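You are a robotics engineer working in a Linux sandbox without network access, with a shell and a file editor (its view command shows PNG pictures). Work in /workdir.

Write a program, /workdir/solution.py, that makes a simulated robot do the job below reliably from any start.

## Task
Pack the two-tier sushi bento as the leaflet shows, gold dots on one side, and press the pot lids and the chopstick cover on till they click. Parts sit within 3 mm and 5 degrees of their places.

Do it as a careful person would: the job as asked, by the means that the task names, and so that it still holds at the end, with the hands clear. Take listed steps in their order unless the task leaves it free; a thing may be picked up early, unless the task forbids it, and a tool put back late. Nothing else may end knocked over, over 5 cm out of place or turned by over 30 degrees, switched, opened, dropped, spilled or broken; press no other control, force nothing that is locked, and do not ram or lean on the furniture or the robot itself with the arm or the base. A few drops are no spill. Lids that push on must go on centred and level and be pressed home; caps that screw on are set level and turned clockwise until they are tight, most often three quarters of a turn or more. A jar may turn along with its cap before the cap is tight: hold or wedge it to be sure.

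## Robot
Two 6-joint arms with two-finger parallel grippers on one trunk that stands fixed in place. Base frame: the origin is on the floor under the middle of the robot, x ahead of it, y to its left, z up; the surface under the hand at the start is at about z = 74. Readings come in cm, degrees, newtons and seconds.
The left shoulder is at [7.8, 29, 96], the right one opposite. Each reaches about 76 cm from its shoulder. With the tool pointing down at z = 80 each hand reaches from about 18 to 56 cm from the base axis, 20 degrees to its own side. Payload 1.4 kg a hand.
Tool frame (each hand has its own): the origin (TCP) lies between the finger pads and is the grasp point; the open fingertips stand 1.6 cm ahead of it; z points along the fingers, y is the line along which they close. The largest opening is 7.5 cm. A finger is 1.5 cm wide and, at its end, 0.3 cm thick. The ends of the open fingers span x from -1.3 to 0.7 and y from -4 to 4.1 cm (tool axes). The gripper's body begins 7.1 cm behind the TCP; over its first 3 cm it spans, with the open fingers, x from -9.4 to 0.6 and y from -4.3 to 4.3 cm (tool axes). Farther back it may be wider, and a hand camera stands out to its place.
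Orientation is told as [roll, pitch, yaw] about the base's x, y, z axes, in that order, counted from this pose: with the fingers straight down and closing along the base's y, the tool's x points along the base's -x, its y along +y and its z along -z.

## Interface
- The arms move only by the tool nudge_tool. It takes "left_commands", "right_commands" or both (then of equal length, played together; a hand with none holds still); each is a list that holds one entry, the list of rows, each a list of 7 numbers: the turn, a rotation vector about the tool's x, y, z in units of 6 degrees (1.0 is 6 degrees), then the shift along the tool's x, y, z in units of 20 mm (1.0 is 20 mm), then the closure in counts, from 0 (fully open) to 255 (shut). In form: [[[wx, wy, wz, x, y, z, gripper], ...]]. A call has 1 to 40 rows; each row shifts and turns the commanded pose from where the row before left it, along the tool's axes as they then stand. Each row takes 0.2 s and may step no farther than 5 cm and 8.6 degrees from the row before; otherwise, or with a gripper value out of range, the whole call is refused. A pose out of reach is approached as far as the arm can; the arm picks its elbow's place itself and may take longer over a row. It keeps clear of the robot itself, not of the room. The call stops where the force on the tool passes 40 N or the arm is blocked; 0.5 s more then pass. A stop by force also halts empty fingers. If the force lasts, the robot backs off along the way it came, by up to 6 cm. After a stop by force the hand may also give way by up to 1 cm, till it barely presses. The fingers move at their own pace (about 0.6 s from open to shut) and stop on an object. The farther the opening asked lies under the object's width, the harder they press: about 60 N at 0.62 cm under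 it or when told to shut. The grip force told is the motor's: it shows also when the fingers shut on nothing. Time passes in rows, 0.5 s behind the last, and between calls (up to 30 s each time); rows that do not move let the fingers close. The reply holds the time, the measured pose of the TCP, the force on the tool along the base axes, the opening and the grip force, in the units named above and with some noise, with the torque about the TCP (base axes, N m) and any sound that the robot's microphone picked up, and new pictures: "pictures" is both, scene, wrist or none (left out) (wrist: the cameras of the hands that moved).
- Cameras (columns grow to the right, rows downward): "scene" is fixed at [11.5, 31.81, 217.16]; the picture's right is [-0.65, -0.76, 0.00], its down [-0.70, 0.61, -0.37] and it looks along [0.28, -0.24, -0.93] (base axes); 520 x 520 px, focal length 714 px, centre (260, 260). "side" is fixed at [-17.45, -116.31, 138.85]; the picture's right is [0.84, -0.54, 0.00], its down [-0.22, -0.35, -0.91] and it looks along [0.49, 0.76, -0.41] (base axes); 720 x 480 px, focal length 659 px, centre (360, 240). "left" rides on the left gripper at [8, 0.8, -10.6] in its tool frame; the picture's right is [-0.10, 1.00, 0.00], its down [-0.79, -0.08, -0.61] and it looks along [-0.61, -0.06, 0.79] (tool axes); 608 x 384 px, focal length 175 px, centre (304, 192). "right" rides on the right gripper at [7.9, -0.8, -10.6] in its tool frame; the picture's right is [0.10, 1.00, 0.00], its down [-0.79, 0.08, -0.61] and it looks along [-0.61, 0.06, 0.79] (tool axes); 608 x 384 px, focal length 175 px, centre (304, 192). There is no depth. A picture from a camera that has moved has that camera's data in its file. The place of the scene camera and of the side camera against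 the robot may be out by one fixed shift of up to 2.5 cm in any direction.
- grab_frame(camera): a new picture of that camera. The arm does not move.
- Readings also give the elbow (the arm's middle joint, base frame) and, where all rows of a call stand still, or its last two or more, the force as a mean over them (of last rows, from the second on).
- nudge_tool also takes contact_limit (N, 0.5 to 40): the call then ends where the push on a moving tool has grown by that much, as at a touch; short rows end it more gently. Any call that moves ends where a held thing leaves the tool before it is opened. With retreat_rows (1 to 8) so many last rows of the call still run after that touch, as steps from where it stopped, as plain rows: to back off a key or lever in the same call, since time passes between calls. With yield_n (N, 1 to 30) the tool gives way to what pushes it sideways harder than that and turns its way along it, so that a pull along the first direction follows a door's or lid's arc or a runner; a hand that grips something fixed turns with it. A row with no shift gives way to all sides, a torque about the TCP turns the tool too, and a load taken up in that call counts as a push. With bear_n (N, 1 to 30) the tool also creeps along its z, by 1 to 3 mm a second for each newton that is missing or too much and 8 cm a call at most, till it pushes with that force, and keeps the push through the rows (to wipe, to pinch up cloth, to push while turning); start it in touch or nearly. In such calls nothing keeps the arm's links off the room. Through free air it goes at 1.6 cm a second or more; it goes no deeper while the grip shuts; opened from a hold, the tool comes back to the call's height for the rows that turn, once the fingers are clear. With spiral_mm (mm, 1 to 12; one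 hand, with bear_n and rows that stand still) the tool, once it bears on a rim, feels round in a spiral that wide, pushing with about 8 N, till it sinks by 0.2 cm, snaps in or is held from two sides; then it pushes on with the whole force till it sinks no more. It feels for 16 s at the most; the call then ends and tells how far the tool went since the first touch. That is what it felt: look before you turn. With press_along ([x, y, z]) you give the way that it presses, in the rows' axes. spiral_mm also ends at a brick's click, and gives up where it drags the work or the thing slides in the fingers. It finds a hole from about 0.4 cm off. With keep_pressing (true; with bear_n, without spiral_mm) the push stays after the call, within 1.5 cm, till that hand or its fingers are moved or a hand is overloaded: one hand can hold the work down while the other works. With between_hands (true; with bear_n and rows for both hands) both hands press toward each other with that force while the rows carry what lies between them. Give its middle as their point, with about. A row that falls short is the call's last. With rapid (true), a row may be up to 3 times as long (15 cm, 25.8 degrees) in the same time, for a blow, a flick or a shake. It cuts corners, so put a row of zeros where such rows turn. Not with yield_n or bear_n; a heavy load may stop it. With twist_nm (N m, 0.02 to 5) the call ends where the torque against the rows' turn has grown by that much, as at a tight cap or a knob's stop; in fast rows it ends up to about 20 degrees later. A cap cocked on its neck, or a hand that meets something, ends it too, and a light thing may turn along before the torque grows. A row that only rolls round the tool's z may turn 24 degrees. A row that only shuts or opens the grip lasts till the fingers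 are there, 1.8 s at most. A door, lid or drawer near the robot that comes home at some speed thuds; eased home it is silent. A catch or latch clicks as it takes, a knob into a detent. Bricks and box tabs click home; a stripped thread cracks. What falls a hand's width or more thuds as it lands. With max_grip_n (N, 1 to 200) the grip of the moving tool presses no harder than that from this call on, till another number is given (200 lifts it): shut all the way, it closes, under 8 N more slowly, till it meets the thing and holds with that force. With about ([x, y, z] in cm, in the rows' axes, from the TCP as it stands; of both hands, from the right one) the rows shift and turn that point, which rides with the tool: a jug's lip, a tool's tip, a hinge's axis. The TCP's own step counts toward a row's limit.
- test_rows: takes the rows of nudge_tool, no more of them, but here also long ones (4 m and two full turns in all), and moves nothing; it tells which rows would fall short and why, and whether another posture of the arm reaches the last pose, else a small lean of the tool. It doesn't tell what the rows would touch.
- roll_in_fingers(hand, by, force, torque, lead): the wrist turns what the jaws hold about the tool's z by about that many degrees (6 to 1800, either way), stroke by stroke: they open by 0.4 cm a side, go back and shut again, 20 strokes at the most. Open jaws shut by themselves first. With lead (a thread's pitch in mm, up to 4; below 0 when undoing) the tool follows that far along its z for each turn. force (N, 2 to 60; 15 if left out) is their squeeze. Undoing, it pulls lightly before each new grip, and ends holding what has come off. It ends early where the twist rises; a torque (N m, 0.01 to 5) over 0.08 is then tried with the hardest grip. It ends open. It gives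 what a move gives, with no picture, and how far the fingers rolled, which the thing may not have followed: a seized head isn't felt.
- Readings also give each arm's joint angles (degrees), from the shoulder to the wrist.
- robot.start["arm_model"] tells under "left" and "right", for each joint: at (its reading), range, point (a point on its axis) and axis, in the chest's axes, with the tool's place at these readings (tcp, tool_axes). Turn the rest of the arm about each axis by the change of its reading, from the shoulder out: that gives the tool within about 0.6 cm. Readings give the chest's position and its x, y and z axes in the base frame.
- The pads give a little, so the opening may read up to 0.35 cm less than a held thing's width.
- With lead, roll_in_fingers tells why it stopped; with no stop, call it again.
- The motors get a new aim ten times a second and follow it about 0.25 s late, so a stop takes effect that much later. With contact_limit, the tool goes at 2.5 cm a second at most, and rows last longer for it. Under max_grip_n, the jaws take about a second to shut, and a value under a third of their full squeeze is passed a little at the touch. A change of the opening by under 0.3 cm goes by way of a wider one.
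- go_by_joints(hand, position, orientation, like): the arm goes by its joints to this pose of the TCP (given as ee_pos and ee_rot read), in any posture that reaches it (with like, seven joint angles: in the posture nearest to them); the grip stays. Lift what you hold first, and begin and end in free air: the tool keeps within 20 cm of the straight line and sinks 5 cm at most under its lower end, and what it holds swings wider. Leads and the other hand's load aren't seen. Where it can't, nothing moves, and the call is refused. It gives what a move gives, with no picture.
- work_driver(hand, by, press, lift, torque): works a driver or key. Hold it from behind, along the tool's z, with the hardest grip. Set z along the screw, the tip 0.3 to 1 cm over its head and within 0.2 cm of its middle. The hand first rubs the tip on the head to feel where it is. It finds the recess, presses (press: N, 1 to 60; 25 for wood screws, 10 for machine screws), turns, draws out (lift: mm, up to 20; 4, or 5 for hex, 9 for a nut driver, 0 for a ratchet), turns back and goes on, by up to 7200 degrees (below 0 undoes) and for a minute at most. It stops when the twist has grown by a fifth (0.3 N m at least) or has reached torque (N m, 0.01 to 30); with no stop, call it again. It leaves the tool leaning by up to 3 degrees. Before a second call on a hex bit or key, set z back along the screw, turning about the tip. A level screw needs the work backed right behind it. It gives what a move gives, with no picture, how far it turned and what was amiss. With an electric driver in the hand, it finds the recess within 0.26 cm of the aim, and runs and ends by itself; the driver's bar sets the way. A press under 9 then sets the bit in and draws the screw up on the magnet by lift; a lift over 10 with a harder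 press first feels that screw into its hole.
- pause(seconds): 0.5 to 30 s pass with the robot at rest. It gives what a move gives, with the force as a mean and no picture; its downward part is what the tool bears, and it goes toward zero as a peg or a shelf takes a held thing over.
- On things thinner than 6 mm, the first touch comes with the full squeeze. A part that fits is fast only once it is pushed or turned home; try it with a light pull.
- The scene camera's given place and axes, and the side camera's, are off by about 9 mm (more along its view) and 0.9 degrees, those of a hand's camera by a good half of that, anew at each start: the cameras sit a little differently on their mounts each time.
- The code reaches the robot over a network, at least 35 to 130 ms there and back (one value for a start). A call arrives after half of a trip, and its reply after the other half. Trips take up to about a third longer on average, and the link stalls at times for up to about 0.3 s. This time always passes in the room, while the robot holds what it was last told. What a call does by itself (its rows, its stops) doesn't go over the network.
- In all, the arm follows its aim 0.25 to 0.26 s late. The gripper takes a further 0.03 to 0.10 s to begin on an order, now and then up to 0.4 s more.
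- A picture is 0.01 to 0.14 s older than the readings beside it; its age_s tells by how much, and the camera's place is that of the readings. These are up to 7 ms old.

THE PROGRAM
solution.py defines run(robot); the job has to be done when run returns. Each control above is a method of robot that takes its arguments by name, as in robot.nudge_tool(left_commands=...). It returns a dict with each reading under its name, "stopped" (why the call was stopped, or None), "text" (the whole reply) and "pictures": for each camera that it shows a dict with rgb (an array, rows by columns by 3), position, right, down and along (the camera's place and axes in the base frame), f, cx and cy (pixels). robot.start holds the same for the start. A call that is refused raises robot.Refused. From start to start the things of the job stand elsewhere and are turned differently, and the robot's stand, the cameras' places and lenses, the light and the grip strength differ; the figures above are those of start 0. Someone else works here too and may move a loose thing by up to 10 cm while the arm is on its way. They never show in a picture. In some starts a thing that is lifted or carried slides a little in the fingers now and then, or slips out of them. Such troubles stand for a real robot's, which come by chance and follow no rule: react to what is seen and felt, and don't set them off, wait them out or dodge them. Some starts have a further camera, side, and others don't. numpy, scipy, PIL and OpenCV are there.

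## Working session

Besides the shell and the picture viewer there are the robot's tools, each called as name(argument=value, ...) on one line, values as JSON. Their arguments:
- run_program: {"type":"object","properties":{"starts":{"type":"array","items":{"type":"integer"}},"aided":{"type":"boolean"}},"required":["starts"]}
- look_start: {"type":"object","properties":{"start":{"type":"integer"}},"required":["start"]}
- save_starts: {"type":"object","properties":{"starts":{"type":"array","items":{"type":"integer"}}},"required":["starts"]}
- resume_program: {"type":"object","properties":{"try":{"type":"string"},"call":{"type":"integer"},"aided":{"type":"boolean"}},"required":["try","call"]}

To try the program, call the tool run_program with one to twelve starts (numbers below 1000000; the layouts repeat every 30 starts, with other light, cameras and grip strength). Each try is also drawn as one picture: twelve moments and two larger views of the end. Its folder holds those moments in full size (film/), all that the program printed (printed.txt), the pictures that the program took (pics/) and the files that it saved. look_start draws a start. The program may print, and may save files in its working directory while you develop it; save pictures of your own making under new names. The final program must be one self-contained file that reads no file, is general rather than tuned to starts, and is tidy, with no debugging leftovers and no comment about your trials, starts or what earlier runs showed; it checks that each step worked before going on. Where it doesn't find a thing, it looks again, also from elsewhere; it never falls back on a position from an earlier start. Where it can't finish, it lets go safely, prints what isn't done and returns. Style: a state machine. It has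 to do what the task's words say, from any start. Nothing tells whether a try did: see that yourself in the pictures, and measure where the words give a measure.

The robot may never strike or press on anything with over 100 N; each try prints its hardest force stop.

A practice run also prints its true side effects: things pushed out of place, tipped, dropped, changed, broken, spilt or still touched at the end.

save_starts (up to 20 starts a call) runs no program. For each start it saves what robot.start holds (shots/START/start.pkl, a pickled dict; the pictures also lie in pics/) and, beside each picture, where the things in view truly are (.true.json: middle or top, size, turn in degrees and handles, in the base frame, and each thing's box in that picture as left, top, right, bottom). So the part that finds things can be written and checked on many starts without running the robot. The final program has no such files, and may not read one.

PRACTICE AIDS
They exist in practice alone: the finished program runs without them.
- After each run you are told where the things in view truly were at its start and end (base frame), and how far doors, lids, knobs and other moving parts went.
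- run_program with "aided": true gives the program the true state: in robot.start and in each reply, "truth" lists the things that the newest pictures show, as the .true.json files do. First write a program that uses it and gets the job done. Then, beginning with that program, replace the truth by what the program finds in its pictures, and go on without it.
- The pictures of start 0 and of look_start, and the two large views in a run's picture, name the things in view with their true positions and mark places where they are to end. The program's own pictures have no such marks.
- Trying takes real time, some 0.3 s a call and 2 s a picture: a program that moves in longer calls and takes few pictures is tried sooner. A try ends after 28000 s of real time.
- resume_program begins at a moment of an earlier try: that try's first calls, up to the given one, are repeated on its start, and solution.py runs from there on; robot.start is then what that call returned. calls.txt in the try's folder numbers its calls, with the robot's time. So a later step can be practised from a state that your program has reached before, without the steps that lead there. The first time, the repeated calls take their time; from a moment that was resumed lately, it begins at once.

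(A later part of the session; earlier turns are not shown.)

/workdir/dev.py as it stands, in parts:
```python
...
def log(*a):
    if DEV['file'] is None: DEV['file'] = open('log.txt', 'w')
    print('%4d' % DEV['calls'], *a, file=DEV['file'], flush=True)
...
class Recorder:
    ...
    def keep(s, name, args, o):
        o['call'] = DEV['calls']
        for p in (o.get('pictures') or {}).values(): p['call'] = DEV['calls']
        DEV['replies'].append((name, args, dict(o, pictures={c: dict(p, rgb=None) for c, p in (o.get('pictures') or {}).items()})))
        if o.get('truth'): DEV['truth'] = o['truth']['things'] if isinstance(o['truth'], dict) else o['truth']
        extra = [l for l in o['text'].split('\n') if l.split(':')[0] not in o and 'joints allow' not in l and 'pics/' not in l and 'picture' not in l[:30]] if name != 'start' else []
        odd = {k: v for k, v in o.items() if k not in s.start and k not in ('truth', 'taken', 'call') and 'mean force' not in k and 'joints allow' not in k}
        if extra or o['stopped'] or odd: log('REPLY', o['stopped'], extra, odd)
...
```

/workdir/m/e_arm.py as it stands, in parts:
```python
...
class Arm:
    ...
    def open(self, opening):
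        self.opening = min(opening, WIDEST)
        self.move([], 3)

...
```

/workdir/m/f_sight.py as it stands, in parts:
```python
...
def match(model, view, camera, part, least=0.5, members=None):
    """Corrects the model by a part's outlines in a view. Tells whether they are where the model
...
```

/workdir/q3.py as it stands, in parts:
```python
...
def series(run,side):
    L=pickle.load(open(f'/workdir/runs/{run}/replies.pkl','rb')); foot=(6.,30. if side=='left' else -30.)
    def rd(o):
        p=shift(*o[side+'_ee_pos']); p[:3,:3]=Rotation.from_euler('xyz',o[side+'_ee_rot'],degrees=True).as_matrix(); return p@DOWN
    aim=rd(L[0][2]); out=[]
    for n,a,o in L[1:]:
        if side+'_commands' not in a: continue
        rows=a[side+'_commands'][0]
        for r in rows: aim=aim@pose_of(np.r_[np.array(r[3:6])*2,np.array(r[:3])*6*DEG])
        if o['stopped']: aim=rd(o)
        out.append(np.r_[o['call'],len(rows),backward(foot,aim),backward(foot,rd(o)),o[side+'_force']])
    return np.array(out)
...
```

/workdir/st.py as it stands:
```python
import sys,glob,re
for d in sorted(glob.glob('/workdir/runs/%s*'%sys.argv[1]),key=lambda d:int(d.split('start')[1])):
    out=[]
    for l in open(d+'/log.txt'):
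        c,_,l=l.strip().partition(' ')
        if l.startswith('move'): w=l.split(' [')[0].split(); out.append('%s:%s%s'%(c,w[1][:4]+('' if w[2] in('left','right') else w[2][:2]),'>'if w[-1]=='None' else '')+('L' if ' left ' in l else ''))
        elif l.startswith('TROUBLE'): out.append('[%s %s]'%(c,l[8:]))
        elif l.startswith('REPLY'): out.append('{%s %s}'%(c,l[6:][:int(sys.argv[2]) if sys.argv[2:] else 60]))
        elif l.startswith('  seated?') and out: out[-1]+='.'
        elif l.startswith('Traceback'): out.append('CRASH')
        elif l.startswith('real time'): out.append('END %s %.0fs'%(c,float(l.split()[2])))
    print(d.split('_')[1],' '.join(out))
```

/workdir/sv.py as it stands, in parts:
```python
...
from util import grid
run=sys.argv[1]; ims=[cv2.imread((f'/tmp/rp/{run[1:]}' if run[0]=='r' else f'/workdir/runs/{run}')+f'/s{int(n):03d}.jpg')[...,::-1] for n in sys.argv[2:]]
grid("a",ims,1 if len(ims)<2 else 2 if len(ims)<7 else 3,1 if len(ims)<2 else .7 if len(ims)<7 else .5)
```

```bash
cd /workdir; python3 st.py 017; for s in 3 10 19 5; do echo == $s; grep -n "STATE PRESS\|before press\|shut \|pressed\|REPLY" runs/017_start$s/log.txt | cut -c1-420 | head -12; done
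```

```text
start0 42:redti. 106:diviL [135 the left hand is held back]....... 262:divi [283 the divider has not come along] [304 the red tier is not where it was] END 305 351s
start3 42:redti. 91:divi.. 148:chilpo. 199:peanpo... 282:potli {315 None [] {'heard': 'snap'}}. [339 the right hand is held back] [343 the right hand is held back] {345 None [] {'right hand out of reach, approached as far as the } [345 the right hand is held back] {346 None [] {'right hand out of reach, approached as far as the } [347 row 1 steps farther than a row can; nothing moved] {351 None [] {'heard': 'thud, thud, thud, thud'}} {352 None [] {'heard': 'thud, thud'}} 356:potli>. [400 the pot lid is out of reach] [407 the pot lid is out of reach] 410:ricepa [430 the right hand is held back] [440 the rice paper roll is out of reach] [447 the rice paper roll is out of reach] 449:riceba [476 the red tier is not where it was] [482 the red tier is not to be found] [488 the red tier is not to be found] END 488 661s
start5 44:redti. 99:divi. 150:chilpo.............. [458 the chilli pot does not go in]............ [719 the peanut pot is not where it was] [726 the peanut pot is not where it was] 736:peanpo> {759 stopped in row 2 (right hand): the force on the tool passed } [759 the right arm stopped: stopped in row 2 (right hand): the force on the tool passed its limit at 40 N (the readings are from after the stop); the commanded pose is now the measured one] {760 None [] {'stops so far': '1, the hardest at 40 N'}} {761 None [] {'stops so far': '1, the hardest at 40 N'}} {762 None [] {'stops so far': '1, the hardest at 40 N'}} {763 None [] {'stops so far': '1, the hardest at 40 N'}} {764 None [] {'stops so far': '1, the hardest at 40 N'}} 764:potli {765 None [] {'stops so far': '1, the hardest at 40 N'}}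 {766 None [] {'stops so far': '1, the hardest at 40 N'}} {767 None [] {'stops so far': '1, the hardest at 40 N'}} {768 None [] {'stops so far': '1, the hardest at 40 N'}} {769 None [] {'stops so far': '1, the hardest at 40 N'}} {770 None [] {'stops so far': '1, the hardest at 40 N'}} {771 None [] {'stops so far': '1, the hardest at 40 N'}} {772 None [] {'stops so far': '1, the hardest at 40 N'}} {773 None [] {'stops so far': '1, the hardest at 40 N'}} {774 None [] {'stops so far': '1, the hardest at 40 N'}} {775 None [] {'stops so far': '1, the hardest at 40 N'}} {776 None [] {'stops so far': '1, the hardest at 40 N'}} {777 None [] {'stops so far': '1, the hardest at 40 N'}} {778 None [] {'stops so far': '1, the hardest at 40 N'}} {779 None [] {'stops so far': '1, the hardest at 40 N'}} {780 None [] {'stops so far': '1, the hardest at 40 N'}} {781 None [] {'stops so far': '1, the hardest at 40 N'}} {782 None [] {'stops so far': '1, the hardest at 40 N'}} {783 None [] {'stops so far': '1, the hardest at 40 N'}} {784 None [] {'stops so far': '1, the hardest at 40 N'}} {785 None [] {'stops so far': '1, the hardest at 40 N'}} {786 None [] {'stops so far': '1, the hardest at 40 N'}} {787 None [] {'stops so far': '1, the hardest at 40 N'}} {788 None [] {'stops so far': '1, the hardest at 40 N'}} {789 None [] {'stops so far': '1, the hardest at 40 N'}} {790 None [] {'stops so far': '1, the hardest at 40 N'}} {791 None [] {'stops so far': '1, the hardest at 40 N'}} {792 None [] {'stops so far': '1, the hardest at 40 N'}} {793 None [] {'stops so far': '1, the hardest at 40 N'}} {794 None [] {'stops so far': '1, the hardest at 40 N'}} {795 None [] {'stops so far': '1, the hardest at 40 N'}} {796 None [] {'stops so far': '1, the hardest at 40 N'}} {797 None [] {'stops so far': '1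, the hardest at 40 N'}} {798 None [] {'stops so far': '1, the hardest at 40 N'}} {799 None [] {'stops so far': '1, the hardest at 40 N'}} {800 None [] {'stops so far': '1, the hardest at 40 N'}} {801 None [] {'stops so far': '1, the hardest at 40 N'}} {802 None [] {'stops so far': '1, the hardest at 40 N'}} {803 None [] {'stops so far': '1, the hardest at 40 N'}} {804 None [] {'stops so far': '1, the hardest at 40 N'}} {805 None [] {'stops so far': '1, the hardest at 40 N'}} {806 None [] {'stops so far': '1, the hardest at 40 N'}} {807 None [] {'stops so far': '1, the hardest at 40 N'}} {808 None [] {'stops so far': '1, the hardest at 40 N'}} {809 None [] {'heard': 'snap', 'stops so far': '1, the hardest at} {810 None [] {'stops so far': '1, the hardest at 40 N'}} {811 None [] {'stops so far': '1, the hardest at 40 N'}}. {812 None [] {'stops so far': '1, the hardest at 40 N'}} {813 None [] {'stops so far': '1, the hardest at 40 N'}} {814 None [] {'stops so far': '1, the hardest at 40 N'}} {815 None [] {'stops so far': '1, the hardest at 40 N'}} {816 None [] {'stops so far': '1, the hardest at 40 N'}} {817 None [] {'stops so far': '1, the hardest at 40 N'}} {818 None [] {'stops so far': '1, the hardest at 40 N'}} {819 None [] {'stops so far': '1, the hardest at 40 N'}} {820 None [] {'stops so far': '1, the hardest at 40 N'}} {821 None [] {'stops so far': '1, the hardest at 40 N'}} {822 None [] {'stops so far': '1, the hardest at 40 N'}} {823 None [] {'stops so far': '1, the hardest at 40 N'}} {824 None [] {'stops so far': '1, the hardest at 40 N'}} {825 None [] {'stops so far': '1, the hardest at 40 N'}} {826 None [] {'stops so far': '1, the hardest at 40 N'}} {827 None [] {'stops so far': '1, the hardest at 40 N'}} {828 None [] {'stops so far': '1, the hardest at 40 N'}}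 {829 None [] {'stops so far': '1, the hardest at 40 N'}} [829 the right hand is held back] {830 None [] {'stops so far': '1, the hardest at 40 N'}} {831 None [] {'stops so far': '1, the hardest at 40 N'}} {832 None [] {'stops so far': '1, the hardest at 40 N'}} {833 None [] {'stops so far': '1, the hardest at 40 N'}} [833 the right hand is held back] {834 None [] {'right hand out of reach, approached as far as the } {835 None [] {'right hand out of reach, approached as far as the } [835 the right hand is held back] {836 None [] {'stops so far': '1, the hardest at 40 N'}} {837 None [] {'stops so far': '1, the hardest at 40 N'}} {838 None [] {'stops so far': '1, the hardest at 40 N'}} {839 None [] {'stops so far': '1, the hardest at 40 N'}} [840 the pot lid is out of reach] {842 None [] {'stops so far': '1, the hardest at 40 N'}} {843 None [] {'stops so far': '1, the hardest at 40 N'}} {844 None [] {'stops so far': '1, the hardest at 40 N'}} {845 None [] {'stops so far': '1, the hardest at 40 N'}} {846 None [] {'stops so far': '1, the hardest at 40 N'}} [847 the pot lid is out of reach] {849 None [] {'stops so far': '1, the hardest at 40 N'}} {850 None [] {'stops so far': '1, the hardest at 40 N'}} {851 None [] {'stops so far': '1, the hardest at 40 N'}} {852 None [] {'stops so far': '1, the hardest at 40 N'}} {853 None [] {'stops so far': '1, the hardest at 40 N'}} [854 the pot lid is out of reach] {855 None [] {'stops so far': '1, the hardest at 40 N'}} {856 None [] {'stops so far': '1, the hardest at 40 N'}} {857 None [] {'stops so far': '1, the hardest at 40 N'}} 857:ricepa {858 None [] {'stops so far': '1, the hardest at 40 N'}} {859 None [] {'stops so far': '1, the hardest at 40 N'}} {860 None [] {'stops so far': '1, the hardest at 40 N'}} {861 None [] {'stops so far':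 '1, the hardest at 40 N'}} {862 None [] {'stops so far': '1, the hardest at 40 N'}} {863 None [] {'stops so far': '1, the hardest at 40 N'}} {864 None [] {'stops so far': '1, the hardest at 40 N'}} {865 None [] {'stops so far': '1, the hardest at 40 N'}} {866 None [] {'stops so far': '1, the hardest at 40 N'}} {867 None [] {'stops so far': '1, the hardest at 40 N'}} {868 None [] {'stops so far': '1, the hardest at 40 N'}} {869 None [] {'stops so far': '1, the hardest at 40 N'}} {870 None [] {'stops so far': '1, the hardest at 40 N'}} {871 None [] {'stops so far': '1, the hardest at 40 N'}} {872 None [] {'stops so far': '1, the hardest at 40 N'}} {873 None [] {'stops so far': '1, the hardest at 40 N'}} {874 None [] {'stops so far': '1, the hardest at 40 N'}} {875 None [] {'stops so far': '1, the hardest at 40 N'}} {876 None [] {'stops so far': '1, the hardest at 40 N'}} {877 None [] {'stops so far': '1, the hardest at 40 N'}} {878 None [] {'stops so far': '1, the hardest at 40 N'}} {879 None [] {'stops so far': '1, the hardest at 40 N'}} {880 None [] {'stops so far': '1, the hardest at 40 N'}} {881 None [] {'stops so far': '1, the hardest at 40 N'}} {882 None [] {'stops so far': '1, the hardest at 40 N'}} {883 None [] {'stops so far': '1, the hardest at 40 N'}} {884 None [] {'stops so far': '1, the hardest at 40 N'}} {885 None [] {'stops so far': '1, the hardest at 40 N'}} {886 None [] {'stops so far': '1, the hardest at 40 N'}} {887 None [] {'stops so far': '1, the hardest at 40 N'}} {888 None [] {'stops so far': '1, the hardest at 40 N'}} {889 None [] {'stops so far': '1, the hardest at 40 N'}} {890 None [] {'stops so far': '1, the hardest at 40 N'}} {891 None [] {'stops so far': '1, the hardest at 40 N'}} {892 None [] {'stops so far': '1, the hardest at 40 N'}} {893 None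 [] {'stops so far': '1, the hardest at 40 N'}} {894 None [] {'stops so far': '1, the hardest at 40 N'}} {895 None [] {'stops so far': '1, the hardest at 40 N'}} {896 None [] {'stops so far': '1, the hardest at 40 N'}} {897 None [] {'stops so far': '1, the hardest at 40 N'}} {898 None [] {'stops so far': '1, the hardest at 40 N'}} {899 None [] {'stops so far': '1, the hardest at 40 N'}} {900 None [] {'stops so far': '1, the hardest at 40 N'}} {901 None [] {'stops so far': '1, the hardest at 40 N'}} {902 None [] {'stops so far': '1, the hardest at 40 N'}} {903 None [] {'stops so far': '1, the hardest at 40 N'}}. {904 None [] {'stops so far': '1, the hardest at 40 N'}} {905 None [] {'stops so far': '1, the hardest at 40 N'}} {906 None [] {'stops so far': '1, the hardest at 40 N'}} {907 None [] {'stops so far': '1, the hardest at 40 N'}} {908 None [] {'stops so far': '1, the hardest at 40 N'}} {909 None [] {'stops so far': '1, the hardest at 40 N'}} {910 None [] {'stops so far': '1, the hardest at 40 N'}} {911 None [] {'stops so far': '1, the hardest at 40 N'}} {912 None [] {'stops so far': '1, the hardest at 40 N'}} {913 None [] {'stops so far': '1, the hardest at 40 N'}} {914 None [] {'stops so far': '1, the hardest at 40 N'}} {915 None [] {'stops so far': '1, the hardest at 40 N'}} {916 None [] {'stops so far': '1, the hardest at 40 N'}} {917 None [] {'stops so far': '1, the hardest at 40 N'}} {918 None [] {'stops so far': '1, the hardest at 40 N'}} {919 None [] {'stops so far': '1, the hardest at 40 N'}} {920 None [] {'stops so far': '1, the hardest at 40 N'}} {921 None [] {'stops so far': '1, the hardest at 40 N'}} {922 None [] {'stops so far': '1, the hardest at 40 N'}} {923 None [] {'stops so far': '1, the hardest at 40 N'}} {924 None [] {'stops so far': '1, the hardest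 at 40 N'}} {925 None [] {'stops so far': '1, the hardest at 40 N'}} {926 None [] {'stops so far': '1, the hardest at 40 N'}} {927 None [] {'stops so far': '1, the hardest at 40 N'}} {928 None [] {'stops so far': '1, the hardest at 40 N'}} {929 None [] {'stops so far': '1, the hardest at 40 N'}} {930 None [] {'stops so far': '1, the hardest at 40 N'}} {931 None [] {'stops so far': '1, the hardest at 40 N'}} 931:ricepa {932 None [] {'stops so far': '1, the hardest at 40 N'}} {933 None [] {'stops so far': '1, the hardest at 40 N'}} {934 None [] {'stops so far': '1, the hardest at 40 N'}} {935 None [] {'stops so far': '1, the hardest at 40 N'}} {936 None [] {'stops so far': '1, the hardest at 40 N'}} {937 None [] {'stops so far': '1, the hardest at 40 N'}} {938 None [] {'stops so far': '1, the hardest at 40 N'}} {939 None [] {'stops so far': '1, the hardest at 40 N'}} {940 None [] {'stops so far': '1, the hardest at 40 N'}} {941 None [] {'stops so far': '1, the hardest at 40 N'}} {942 None [] {'stops so far': '1, the hardest at 40 N'}} {943 None [] {'stops so far': '1, the hardest at 40 N'}} {944 None [] {'stops so far': '1, the hardest at 40 N'}} {945 None [] {'stops so far': '1, the hardest at 40 N'}} {946 None [] {'stops so far': '1, the hardest at 40 N'}} {947 None [] {'stops so far': '1, the hardest at 40 N'}} {948 None [] {'stops so far': '1, the hardest at 40 N'}} {949 None [] {'stops so far': '1, the hardest at 40 N'}} {950 None [] {'stops so far': '1, the hardest at 40 N'}} {951 None [] {'stops so far': '1, the hardest at 40 N'}} {952 None [] {'stops so far': '1, the hardest at 40 N'}} {953 None [] {'stops so far': '1, the hardest at 40 N'}} {954 None [] {'stops so far': '1, the hardest at 40 N'}} {955 None [] {'stops so far': '1, the hardest at 40 N'}} {956 None []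 {'stops so far': '1, the hardest at 40 N'}} {957 None [] {'stops so far': '1, the hardest at 40 N'}} {958 None [] {'stops so far': '1, the hardest at 40 N'}} {959 None [] {'stops so far': '1, the hardest at 40 N'}} {960 None [] {'stops so far': '1, the hardest at 40 N'}} {961 None [] {'stops so far': '1, the hardest at 40 N'}} {962 None [] {'stops so far': '1, the hardest at 40 N'}} {963 None [] {'stops so far': '1, the hardest at 40 N'}} {964 None [] {'stops so far': '1, the hardest at 40 N'}} {965 None [] {'stops so far': '1, the hardest at 40 N'}} {966 None [] {'stops so far': '1, the hardest at 40 N'}} {967 None [] {'stops so far': '1, the hardest at 40 N'}} {968 None [] {'stops so far': '1, the hardest at 40 N'}} {969 None [] {'stops so far': '1, the hardest at 40 N'}} {970 None [] {'stops so far': '1, the hardest at 40 N'}} {971 None [] {'stops so far': '1, the hardest at 40 N'}} {972 None [] {'stops so far': '1, the hardest at 40 N'}} {973 None [] {'stops so far': '1, the hardest at 40 N'}} {974 None [] {'stops so far': '1, the hardest at 40 N'}}. {975 None [] {'stops so far': '1, the hardest at 40 N'}} {976 None [] {'stops so far': '1, the hardest at 40 N'}} {977 None [] {'stops so far': '1, the hardest at 40 N'}} {978 None [] {'stops so far': '1, the hardest at 40 N'}} {979 None [] {'stops so far': '1, the hardest at 40 N'}} {980 None [] {'stops so far': '1, the hardest at 40 N'}} {981 None [] {'stops so far': '1, the hardest at 40 N'}} 981:riceba {982 None [] {'stops so far': '1, the hardest at 40 N'}} {983 None [] {'stops so far': '1, the hardest at 40 N'}} {984 None [] {'stops so far': '1, the hardest at 40 N'}} {985 None [] {'stops so far': '1, the hardest at 40 N'}} {986 None [] {'stops so far': '1, the hardest at 40 N'}} {987 None [] {'stops so far': '1,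 the hardest at 40 N'}} {988 None [] {'stops so far': '1, the hardest at 40 N'}} {989 None [] {'stops so far': '1, the hardest at 40 N'}} {990 None [] {'stops so far': '1, the hardest at 40 N'}} {991 None [] {'stops so far': '1, the hardest at 40 N'}} {992 None [] {'stops so far': '1, the hardest at 40 N'}} {993 None [] {'stops so far': '1, the hardest at 40 N'}} {994 None [] {'stops so far': '1, the hardest at 40 N'}} {995 None [] {'stops so far': '1, the hardest at 40 N'}} {996 None [] {'stops so far': '1, the hardest at 40 N'}} {997 None [] {'stops so far': '1, the hardest at 40 N'}} {998 None [] {'stops so far': '1, the hardest at 40 N'}} {999 None [] {'stops so far': '1, the hardest at 40 N'}} {1000 None [] {'stops so far': '1, the hardest at 40 N'}} {1001 None [] {'stops so far': '1, the hardest at 40 N'}} {1002 None [] {'stops so far': '1, the hardest at 40 N'}} {1003 None [] {'stops so far': '1, the hardest at 40 N'}} {1004 None [] {'stops so far': '1, the hardest at 40 N'}} {1005 None [] {'stops so far': '1, the hardest at 40 N'}} {1006 None [] {'stops so far': '1, the hardest at 40 N'}} {1007 None [] {'stops so far': '1, the hardest at 40 N'}} {1008 None [] {'stops so far': '1, the hardest at 40 N'}} {1009 None [] {'stops so far': '1, the hardest at 40 N'}} {1010 None [] {'stops so far': '1, the hardest at 40 N'}} {1011 None [] {'stops so far': '1, the hardest at 40 N'}} {1012 None [] {'stops so far': '1, the hardest at 40 N'}} {1013 None [] {'stops so far': '1, the hardest at 40 N'}} {1014 None [] {'stops so far': '1, the hardest at 40 N'}} {1015 None [] {'stops so far': '1, the hardest at 40 N'}} {1016 None [] {'stops so far': '1, the hardest at 40 N'}} {1017 None [] {'stops so far': '1, the hardest at 40 N'}} {1018 None [] {'stops so far': '1, the hardest at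 40 N'}} {1019 None [] {'stops so far': '1, the hardest at 40 N'}} {1020 None [] {'stops so far': '1, the hardest at 40 N'}} {1021 None [] {'stops so far': '1, the hardest at 40 N'}} {1022 None [] {'stops so far': '1, the hardest at 40 N'}} {1023 None [] {'stops so far': '1, the hardest at 40 N'}} {1024 None [] {'stops so far': '1, the hardest at 40 N'}} {1025 None [] {'stops so far': '1, the hardest at 40 N'}} {1026 None [] {'stops so far': '1, the hardest at 40 N'}}. {1027 None [] {'stops so far': '1, the hardest at 40 N'}} {1028 None [] {'stops so far': '1, the hardest at 40 N'}} {1029 None [] {'stops so far': '1, the hardest at 40 N'}} {1030 None [] {'stops so far': '1, the hardest at 40 N'}} {1031 None [] {'stops so far': '1, the hardest at 40 N'}} {1032 None [] {'stops so far': '1, the hardest at 40 N'}} {1033 None [] {'stops so far': '1, the hardest at 40 N'}} {1034 None [] {'stops so far': '1, the hardest at 40 N'}} {1035 None [] {'stops so far': '1, the hardest at 40 N'}} {1036 None [] {'stops so far': '1, the hardest at 40 N'}} {1037 None [] {'stops so far': '1, the hardest at 40 N'}} {1038 None [] {'stops so far': '1, the hardest at 40 N'}} {1039 None [] {'stops so far': '1, the hardest at 40 N'}} {1040 None [] {'stops so far': '1, the hardest at 40 N'}} {1041 None [] {'stops so far': '1, the hardest at 40 N'}} {1042 None [] {'stops so far': '1, the hardest at 40 N'}} {1043 None [] {'stops so far': '1, the hardest at 40 N'}} {1044 None [] {'stops so far': '1, the hardest at 40 N'}} {1045 None [] {'stops so far': '1, the hardest at 40 N'}} {1046 None [] {'stops so far': '1, the hardest at 40 N'}} {1047 None [] {'stops so far': '1, the hardest at 40 N'}} {1048 None [] {'stops so far': '1, the hardest at 40 N'}} {1049 None [] {'stops so far': '1, the hardest at 40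 N'}} {1050 None [] {'stops so far': '1, the hardest at 40 N'}} {1051 None [] {'stops so far': '1, the hardest at 40 N'}} {1052 None [] {'stops so far': '1, the hardest at 40 N'}} {1053 None [] {'stops so far': '1, the hardest at 40 N'}} 1053:lid {1054 None [] {'stops so far': '1, the hardest at 40 N'}} {1055 None [] {'stops so far': '1, the hardest at 40 N'}} {1056 None [] {'stops so far': '1, the hardest at 40 N'}} {1057 None [] {'stops so far': '1, the hardest at 40 N'}} {1058 None [] {'stops so far': '1, the hardest at 40 N'}} {1059 None [] {'stops so far': '1, the hardest at 40 N'}} {1060 None [] {'stops so far': '1, the hardest at 40 N'}} {1061 None [] {'stops so far': '1, the hardest at 40 N'}} {1062 None [] {'stops so far': '1, the hardest at 40 N'}} {1063 None [] {'stops so far': '1, the hardest at 40 N'}} {1064 None [] {'stops so far': '1, the hardest at 40 N'}} {1065 None [] {'stops so far': '1, the hardest at 40 N'}} {1066 None [] {'stops so far': '1, the hardest at 40 N'}} {1067 None [] {'stops so far': '1, the hardest at 40 N'}} {1068 None [] {'stops so far': '1, the hardest at 40 N'}} {1069 None [] {'stops so far': '1, the hardest at 40 N'}} {1070 None [] {'stops so far': '1, the hardest at 40 N'}} {1071 None [] {'stops so far': '1, the hardest at 40 N'}} {1072 None [] {'stops so far': '1, the hardest at 40 N'}} {1073 None [] {'stops so far': '1, the hardest at 40 N'}} {1074 None [] {'stops so far': '1, the hardest at 40 N'}} {1075 None [] {'stops so far': '1, the hardest at 40 N'}} {1076 None [] {'stops so far': '1, the hardest at 40 N'}} {1077 None [] {'stops so far': '1, the hardest at 40 N'}} {1078 None [] {'stops so far': '1, the hardest at 40 N'}} {1079 None [] {'stops so far': '1, the hardest at 40 N'}} {1080 None [] {'stops so far': '1, the hardest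 at 40 N'}} {1081 None [] {'stops so far': '1, the hardest at 40 N'}} {1082 None [] {'stops so far': '1, the hardest at 40 N'}} {1083 None [] {'stops so far': '1, the hardest at 40 N'}} {1084 None [] {'stops so far': '1, the hardest at 40 N'}} {1085 None [] {'stops so far': '1, the hardest at 40 N'}} {1086 None [] {'stops so far': '1, the hardest at 40 N'}} {1087 None [] {'stops so far': '1, the hardest at 40 N'}} {1088 None [] {'stops so far': '1, the hardest at 40 N'}} {1089 None [] {'stops so far': '1, the hardest at 40 N'}} {1090 None [] {'stops so far': '1, the hardest at 40 N'}} {1091 None [] {'stops so far': '1, the hardest at 40 N'}} {1092 None [] {'stops so far': '1, the hardest at 40 N'}} {1093 None [] {'stops so far': '1, the hardest at 40 N'}} {1094 None [] {'stops so far': '1, the hardest at 40 N'}} {1095 None [] {'stops so far': '1, the hardest at 40 N'}} {1096 None [] {'stops so far': '1, the hardest at 40 N'}} {1097 None [] {'stops so far': '1, the hardest at 40 N'}} {1098 None [] {'stops so far': '1, the hardest at 40 N'}} {1099 None [] {'stops so far': '1, the hardest at 40 N'}} {1100 None [] {'stops so far': '1, the hardest at 40 N'}} {1101 None [] {'stops so far': '1, the hardest at 40 N'}} {1102 None [] {'stops so far': '1, the hardest at 40 N'}} {1103 None [] {'stops so far': '1, the hardest at 40 N'}} {1104 None [] {'stops so far': '1, the hardest at 40 N'}} {1105 None [] {'stops so far': '1, the hardest at 40 N'}} {1106 None [] {'stops so far': '1, the hardest at 40 N'}} {1107 None [] {'stops so far': '1, the hardest at 40 N'}} {1108 None [] {'stops so far': '1, the hardest at 40 N'}} {1109 None [] {'stops so far': '1, the hardest at 40 N'}} {1110 None [] {'stops so far': '1, the hardest at 40 N'}} {1111 None [] {'stops so far': '1, the hardest at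 40 N'}} {1112 None [] {'stops so far': '1, the hardest at 40 N'}} {1113 None [] {'stops so far': '1, the hardest at 40 N'}} {1114 None [] {'stops so far': '1, the hardest at 40 N'}} {1115 None [] {'stops so far': '1, the hardest at 40 N'}} {1116 None [] {'stops so far': '1, the hardest at 40 N'}} {1117 None [] {'stops so far': '1, the hardest at 40 N'}} {1118 None [] {'stops so far': '1, the hardest at 40 N'}}. {1119 None [] {'stops so far': '1, the hardest at 40 N'}} {1120 None [] {'stops so far': '1, the hardest at 40 N'}} {1121 None [] {'stops so far': '1, the hardest at 40 N'}} {1122 None [] {'stops so far': '1, the hardest at 40 N'}} {1123 None [] {'stops so far': '1, the hardest at 40 N'}} {1124 None [] {'stops so far': '1, the hardest at 40 N'}} {1125 None [] {'stops so far': '1, the hardest at 40 N'}} {1126 None [] {'stops so far': '1, the hardest at 40 N'}} {1127 None [] {'stops so far': '1, the hardest at 40 N'}} {1128 None [] {'stops so far': '1, the hardest at 40 N'}} {1129 None [] {'stops so far': '1, the hardest at 40 N'}} {1130 None [] {'stops so far': '1, the hardest at 40 N'}} {1131 None [] {'stops so far': '1, the hardest at 40 N'}} {1132 None [] {'stops so far': '1, the hardest at 40 N'}} {1133 None [] {'stops so far': '1, the hardest at 40 N'}} {1134 None [] {'stops so far': '1, the hardest at 40 N'}} [1134 the right hand is held back] {1135 None [] {'stops so far': '1, the hardest at 40 N'}} {1136 None [] {'stops so far': '1, the hardest at 40 N'}} {1137 None [] {'stops so far': '1, the hardest at 40 N'}} {1138 None [] {'stops so far': '1, the hardest at 40 N'}} [1138 the right hand is held back] {1139 None [] {'stops so far': '1, the hardest at 40 N'}} {1141 None [] {'stops so far': '1, the hardest at 40 N'}} {1142 None [] {'stops so far': '1, the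 hardest at 40 N'}} {1143 None [] {'stops so far': '1, the hardest at 40 N'}} {1144 None [] {'stops so far': '1, the hardest at 40 N'}} {1145 None [] {'stops so far': '1, the hardest at 40 N'}} {1146 None [] {'stops so far': '1, the hardest at 40 N'}} {1147 None [] {'stops so far': '1, the hardest at 40 N'}} {1148 None [] {'stops so far': '1, the hardest at 40 N'}} {1149 None [] {'stops so far': '1, the hardest at 40 N'}} {1150 None [] {'stops so far': '1, the hardest at 40 N'}} {1151 None [] {'stops so far': '1, the hardest at 40 N'}} {1152 None [] {'stops so far': '1, the hardest at 40 N'}} {1153 None [] {'stops so far': '1, the hardest at 40 N'}} {1154 None [] {'stops so far': '1, the hardest at 40 N'}} {1155 None [] {'stops so far': '1, the hardest at 40 N'}} {1156 None [] {'stops so far': '1, the hardest at 40 N'}} {1157 None [] {'stops so far': '1, the hardest at 40 N'}} {1158 None [] {'stops so far': '1, the hardest at 40 N'}} {1159 None [] {'stops so far': '1, the hardest at 40 N'}} {1160 None [] {'stops so far': '1, the hardest at 40 N'}} {1161 None [] {'stops so far': '1, the hardest at 40 N'}} {1162 None [] {'stops so far': '1, the hardest at 40 N'}}. {1163 None [] {'stops so far': '1, the hardest at 40 N'}} {1164 None [] {'stops so far': '1, the hardest at 40 N'}} {1165 None [] {'stops so far': '1, the hardest at 40 N'}} {1166 None [] {'stops so far': '1, the hardest at 40 N'}} {1167 None [] {'stops so far': '1, the hardest at 40 N'}} {1168 None [] {'stops so far': '1, the hardest at 40 N'}} {1169 None [] {'stops so far': '1, the hardest at 40 N'}} {1170 None [] {'stops so far': '1, the hardest at 40 N'}} {1171 None [] {'stops so far': '1, the hardest at 40 N'}}. {1172 None [] {'stops so far': '1, the hardest at 40 N'}} {1173 None [] {'stops so far': '1, the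 hardest at 40 N'}} {1174 None [] {'stops so far': '1, the hardest at 40 N'}} {1175 None [] {'stops so far': '1, the hardest at 40 N'}} {1176 None [] {'stops so far': '1, the hardest at 40 N'}} {1177 None [] {'stops so far': '1, the hardest at 40 N'}} {1178 None [] {'stops so far': '1, the hardest at 40 N'}} {1179 None [] {'stops so far': '1, the hardest at 40 N'}}. {1180 None [] {'stops so far': '1, the hardest at 40 N'}} {1181 None [] {'stops so far': '1, the hardest at 40 N'}} {1182 None [] {'stops so far': '1, the hardest at 40 N'}} {1183 None [] {'stops so far': '1, the hardest at 40 N'}} {1184 None [] {'stops so far': '1, the hardest at 40 N'}} {1185 None [] {'stops so far': '1, the hardest at 40 N'}} {1186 None [] {'stops so far': '1, the hardest at 40 N'}} {1187 None [] {'stops so far': '1, the hardest at 40 N'}}. {1188 None [] {'stops so far': '1, the hardest at 40 N'}} {1189 None [] {'stops so far': '1, the hardest at 40 N'}} {1190 None [] {'stops so far': '1, the hardest at 40 N'}} {1191 None [] {'stops so far': '1, the hardest at 40 N'}} {1192 None [] {'stops so far': '1, the hardest at 40 N'}} {1193 None [] {'stops so far': '1, the hardest at 40 N'}} {1194 None [] {'stops so far': '1, the hardest at 40 N'}}. {1195 None [] {'stops so far': '1, the hardest at 40 N'}} {1196 None [] {'stops so far': '1, the hardest at 40 N'}} {1197 None [] {'stops so far': '1, the hardest at 40 N'}} {1198 None [] {'stops so far': '1, the hardest at 40 N'}} {1199 None [] {'stops so far': '1, the hardest at 40 N'}} {1200 None [] {'stops so far': '1, the hardest at 40 N'}} {1201 None [] {'stops so far': '1, the hardest at 40 N'}}. {1202 None [] {'stops so far': '1, the hardest at 40 N'}} {1203 None [] {'stops so far': '1, the hardest at 40 N'}} {1204 None [] {'stops so far': '1, the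 hardest at 40 N'}} {1205 None [] {'stops so far': '1, the hardest at 40 N'}} {1206 None [] {'stops so far': '1, the hardest at 40 N'}} {1207 None [] {'stops so far': '1, the hardest at 40 N'}} {1208 None [] {'stops so far': '1, the hardest at 40 N'}} {1209 None [] {'stops so far': '1, the hardest at 40 N'}} {1210 None [] {'stops so far': '1, the hardest at 40 N'}} {1211 None [] {'stops so far': '1, the hardest at 40 N'}} {1212 None [] {'stops so far': '1, the hardest at 40 N'}} {1213 None [] {'stops so far': '1, the hardest at 40 N'}} {1214 None [] {'stops so far': '1, the hardest at 40 N'}} {1215 None [] {'stops so far': '1, the hardest at 40 N'}} {1216 None [] {'stops so far': '1, the hardest at 40 N'}} {1217 None [] {'stops so far': '1, the hardest at 40 N'}} {1218 None [] {'stops so far': '1, the hardest at 40 N'}} [1218 the right hand is held back] {1219 None [] {'stops so far': '1, the hardest at 40 N'}} END 1219 1210s
< truncated lines 5-27 >
...an': "row 1 (row 1: the arm would meet the robot's body; short by 2.2 cm and 0.0 degrees)"}
1207: 435 REPLY None [] {'heard': 'snap'}
1225: 442 STATE PRESS 20 pot lid real 494
1237: 444 before press [ 0.03  0.15  0.23  0.64 -0.03 -0.  ]
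== 19
972: 321 REPLY None [] {'heard': 'snap'}
989: 327 STATE PRESS 20 pot lid real 345
1004: 329 before press [ 0.04 -0.03  0.46 -0.57  0.25  0.  ]
1005: 330 shut 0.02
1026: 338 pressed (np.float64(0.18778847697304554), np.float64(-0.7126079860442047), np.float64(0.09726699299197725)) [-0.5, 0.1, 25.1] ['clock: 578.0', 'right_ee_pos: [40.4, -30.28, 82.21]', 'right_ee_rot: [-2.1, -3.0, -5.1]', 'right_force: [-0.5, 0.1, 25.1]', 'right_mean force: [-1.14, 0.09, 18.36]', 'right_moment: [-0.01, 0.15, 0.0]', 'right_width: 0.02', 'right_gripper_force: 0.1', 'right_joint angles: [0.0, 30.8
1059: 363 REPLY None [] {'heard': 'thud, thud, thud, thud'}
== 5
1957: 759 REPLY stopped in row 2 (right hand): the force on the tool passed its limit at 40 N (the readings are from after the stop); the commanded pose is now the measured one [] {'stops so far': '1, the hardest at 40 N', 'stopped in row 2 (right hand)': 'the force on the tool passed its limit at 40 N (the readings are from after the stop); the commanded pose is now the measured one'}
1960: 760 REPLY None [] {'stops so far': '1, the hardest at 40 N'}
1964: 761 REPLY None [] {'stops so far': '1, the hardest at 40 N'}
1965: 762 REPLY None [] {'stops so far': '1, the hardest at 40 N'}
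1967: 763 REPLY None [] {'stops so far': '1, the hardest at 40 N'}
1969: 764 REPLY None [] {'stops so far': '1, the hardest at 40 N'}
1977: 765 REPLY None [] {'stops so far': '1, the hardest at 40 N'}
1979: 766 REPLY None [] {'stops so far': '1, the hardest at 40 N'}
1985: 767 REPLY None [] {'stops so far': '1, the hardest at 40 N'}
1987: 768 REPLY None [] {'stops so far': '1, the hardest at 40 N'}
1989: 769 REPLY None [] {'stops so far': '1, the hardest at 40 N'}
1991: 770 REPLY None [] {'stops so far': '1, the hardest at 40 N'}
```

```bash
cd /workdir && sed -i "s/and k not in ('truth', 'taken', 'call')/and k not in ('truth', 'taken', 'call', 'stops so far')/" dev.py && sed -i "/REPLY None \[\] {'stops so far': '[^']*'}$/d" runs/017*/log.txt && cat > lg.py <<'EOF'
"""python3 lg.py RUN from to [all]: the log between two calls, without the matches of bystanders"""
import sys,re
run,a,b=sys.argv[1],int(sys.argv[2]),int(sys.argv[3])
f=(f'/tmp/rp/{run[1:]}' if run[0]=='r' else f'/workdir/runs/{run}')+'/log.txt'
for l in open(f):
    m=re.match(r' *(\d+) ',l)
    if m and a<=int(m[1])<=b:
        if not sys.argv[4:] and (' match ' in l or 'settle' in l): continue
        if ' 0 0.00 chi 0' in l: continue
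        print(re.sub(r' +',' ',l.rstrip())[:170])
EOF
python3 st.py 017 | cut -c1-900; python3 lg.py 017_start3 300 352
```

```text
start0 42:redti. 106:diviL [135 the left hand is held back]....... 262:divi [283 the divider has not come along] [304 the red tier is not where it was] END 305 351s
start3 42:redti. 91:divi.. 148:chilpo. 199:peanpo... 282:potli {315 None [] {'heard': 'snap'}}. [339 the right hand is held back] [343 the right hand is held back] {345 None [] {'right hand out of reach, approached as far as the } [345 the right hand is held back] {346 None [] {'right hand out of reach, approached as far as the } [347 row 1 steps farther than a row can; nothing moved] {351 None [] {'heard': 'thud, thud, thud, thud'}} {352 None [] {'heard': 'thud, thud'}} 356:potli>. [400 the pot lid is out of reach] [407 the pot lid is out of reach] 410:ricepa [430 the right hand is held back] [440 the rice paper roll is out of reach] [447 the rice paper roll is out of reach] 449:riceba [476 the red tier is not where it was] [482 the red tier is not to be found] [488 the red tier is not to be found] END 488 661s
start5 44:redti. 99:divi. 150:chilpo.............. [458 the chilli pot does not go in]............ [719 the peanut pot is not where it was] [726 the peanut pot is not where it was] 736:peanpo> {759 stopped in row 2 (right hand): the force on the tool passed } [759 the right arm stopped: stopped in row 2 (right hand): the force on the tool passed its limit at 40 N (the readings are from after the stop); the commanded pose is now the measured one] 764:potli {809 None [] {'heard': 'snap', 'stops so far': '1, the hardest at}. [829 the right hand is held back] [833 the right hand is held back] {834 None [] {'right hand out of reach, approached as far as the } {835 None [] {'right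 hand out of reach, approached as far as the } [835 the right hand is held back] [840 the pot lid is out of reach] [847 the pot lid is out of reach] [854 the pot lid is out of reach] 857:ricepa. 931:ricepa. 981:riceba
start6 46:redti. 95:divi [163 the right hand is held back]......... [328 the right hand is held back] [350 the right hand is held back] END 351 377s
start10 44:redti. 96:divi.. 161:divi. 203:chilpo [205 the chilli pot is not where it was] 211:chilpo {230 stopped in row 18 (right hand): the held thing left the tool} [230 the right arm stopped: stopped in row 18 (right hand): the held thing left the tool; the commanded pose is now the measured one] 238:chilpo. 284:peanpo. 326:potli. {386 None [] {'heard': 'snap'}} [391 the right hand is held back] {395 None [] {'right hand out of reach, approached as far as the } [395 the right hand is held back] {398 None [] {'right hand out of reach, approached as far as the } {399 None [] {'right hand out of reach, approached as far as the } [399 the right hand is held back] 403:potli {435 None [] {'heard': 'snap'}}. [456 the right hand is held back] [460 the right hand is held back] {461 None [] {'right hand out of reach, approached as far as the } {462 None [] {'right hand out of reach, approached
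start19 44:redti. 92:divi. 139:divi.. 191:chilpo. 236:peanpo. [281 the pot lid is not where it was] 287:potli {321 None [] {'heard': 'snap'}}. [343 the right hand is held back] [347 the right hand is held back] [350 the right hand is held back] [353 the right hand is held back] [356 the right hand is held back] [360 the right hand is held back] {363 None [] {'heard': 'thud, thud, thud, thud'}} [364 the right hand is held back] [367 the right hand is held back] [370 the right hand is held back] [373 the right hand is held back] [376 the right hand is held back] [380 the right hand is held back] [384 the right hand is held back] [388 the right hand is held back] [391 the right hand is held back] END 391 431s
 300 swing right 27 [ 5.5 45.95 52.57 79.9 6. 75.21] lead [-0.35 -0.02 -0.51]
 300 STATE SET_DOWN 20 pot lid real 326
 301 snap 70 ['pot lid', 'chilli pot'] [True, True]
 301 TRUTH chilli pot [ 0.17 0.14 -0.04] yaw -0.0 lean 0.4/0
 301 align 1.25: 0.41 4.46 0.4
 304 descend 3.86 aside 0.09 lead -0.19 [1.3, 0.7, 0.4]
 305 descend 3.57 aside 0.02 lead 0.12 [-0.1, -0.5, 0.1]
 306 descend 3.39 aside 0.27 lead 0.53 [0.0, -0.1, -0.5]
 307 descend 2.52 aside 0.08 lead 0.26 [-0.6, 0.4, 0.0]
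 308 descend 1.91 aside 0.03 lead 0.25 [0.5, 0.5, -0.5]
 309 descend 1.42 aside 0.12 lead 0.36 [-0.1, 0.6, 0.2]
 310 descend 1.27 aside 0.05 lead 0.39 [-0.2, 0.2, 0.1]
 311 snap 71 ['pot lid', 'chilli pot'] [True, None]
 311 TRUTH chilli pot [ 0.19 0.16 -0.03] yaw -0.0 lean 0.4/0
 311 align 1.25: 0.06 1.27 0.3
 312 descend 0.93 aside 0.08 lead 0.34 [-0.1, -0.5, 1.3]
 313 descend 0.69 aside 0.11 lead 0.33 [1.3, 0.8, 0.9]
 314 descend 0.41 aside 0.11 lead 0.65 [-0.4, 0.1, 2.3]
 315 REPLY None [] {'heard': 'snap'}
 315 descend 0.31 aside 0.06 lead 1.14 [0.9, -0.4, 2.7]
 316 descend 0.26 aside 0.04 lead 1.69 [0.5, 0.4, 5.8]
 318 snap 72 ['pot lid', 'chilli pot'] [True, None]
 318 TRUTH chilli pot [ 0.19 0.16 -0.13] yaw -0.0 lean 0.4/0
 318 seated? [0. 0.] [-0.13 0.02 0.39 0.27 0.09 0. ]
 318 STATE RELEASE 20 pot lid real 343
 321 STATE PRESS 20 pot lid real 345
 321 route 0.3 0 0
 322 swing right 19 [ 2. 46.29 45.2 76.75 0.87 -3.03] lead [-0.14 -0.08 -0. ]
 323 snap 73 ['chilli pot', 'pot lid'] [None, True]
 323 TRUTH chilli pot [ 0.18 0.16 -0.03] yaw 0.0 lean 0.4/0
 323 before press [-0.06 0.1 0.41 -0.07 0.3 0. ]
 324 shut 0.02
 324 route 0.3 0 0
 325 swing right 9 [ 2. 58.7 31.05 89.81 0.78 -3.3 ] lead [-0.21 -0. -0.3 ]
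 326 snap 74 ['chilli pot', 'pot lid'] [None, True]
 326 TRUTH chilli pot [ 0.17 0.17 -0.02] yaw 0.0 lean 0.4/0
 327 descend 2.08 aside 0.01 lead 0.29 [-0.9, -0.5, 0.5]
 328 descend 1.11 aside 0.23 lead -0.08 [0.6, 0.9, -0.7]
 329 descend 0.97 aside 0.18 lead 0.38 [2.9, -0.2, 0.3]
 330 descend -0.07 aside 0.21 lead -0.06 [1.1, 0.7, -0.1]
 334 pressed (np.float64(0.19301103842610873), np.float64(-0.703328681799519), np.float64(1.6595534580574975)) [-1.9, -1.3, 21.7] ['clock: 567.1', 'right_ee_pos: [51.47, 
 335 STATE CHECK 20 pot lid real 362
 337 route 0.3 0 0
 338 swing right 13 [ 2.32 50.22 51.91 68.58 -0.36 -2.78] lead [0.15 0.14 6.08]
 339 TROUBLE the right hand is held back
 339 STATE RECOVER 20 pot lid real 368
 341 route 0.3 0 0
 342 swing right 34 [-82.3 -19.94 115.91 71.21 -2.1 -2.64] lead [-0.6 1.14 4.79]
 343 TROUBLE the right hand is held back
 343 STATE RECOVER 20 pot lid real 380
 343 route 0.3 0 0
 344 swing right 12 [-82.54 -19.42 117.18 72.63 -2.89 -1.73] lead [-0.06 -0.04 5.5 ]
 345 REPLY None [] {'right hand out of reach, approached as far as the arm can': "row 4 (row 4: the arm would meet the robot's body; short by 0.9 cm and 0.0 degrees)"}
 345 TROUBLE the right hand is held back
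 345 STATE RECOVER 20 pot lid real 383
 345 STATE FINISH 20 pot lid real 383
 345 SKIP pot lid
 345 STATE LOCATE 20 pot lid real 383
 345 route 0.3 0 0
 346 REPLY None [] {'right hand out of reach, approached as far as the arm can': "row 1 (row 1: the arm would meet the robot's body; short by 2.2 cm and 1.0 degrees)"}
 346 swing right 30 [-80.95 -16.57 125.33 61.67 -4.61 -3.02] lead [ 51. -18.86 -6.49]
 347 TROUBLE row 1 steps farther than a row can; nothing moved
 347 STATE RECOVER 20 pot lid real 385
 347 route 0.3 0 0
 348 swing right 11 [-84.93 -19.63 105.76 84.16 -0.8 0.03] lead [0.2 0.09 0.44]
 348 route 0.3 0 0
 349 swing left 21 [-84.97 -20.13 105.45 84.99 -0.05 0.27] lead [ 0.04 -0.17 0.16]
 350 STATE CHOOSE 20 pot lid real 391
 350 STATE LOCATE 20 pot lid real 391
 350 route 0.3 0 0
 351 REPLY None [] {'heard': 'thud, thud, thud, thud'}
 351 swing left 21 [ 11.76 -34.96 111.75 88.01 0.38 -0.45] lead [-0.06 -0.1 -0.11]
 351 route 0.3 0 0
 352 REPLY None [] {'heard': 'thud, thud'}
 352 swing right 30 [-35.16 60.88 44.62 26.48 0.68 -2.91] lead [-0.06 -0.14 -0.46]
```

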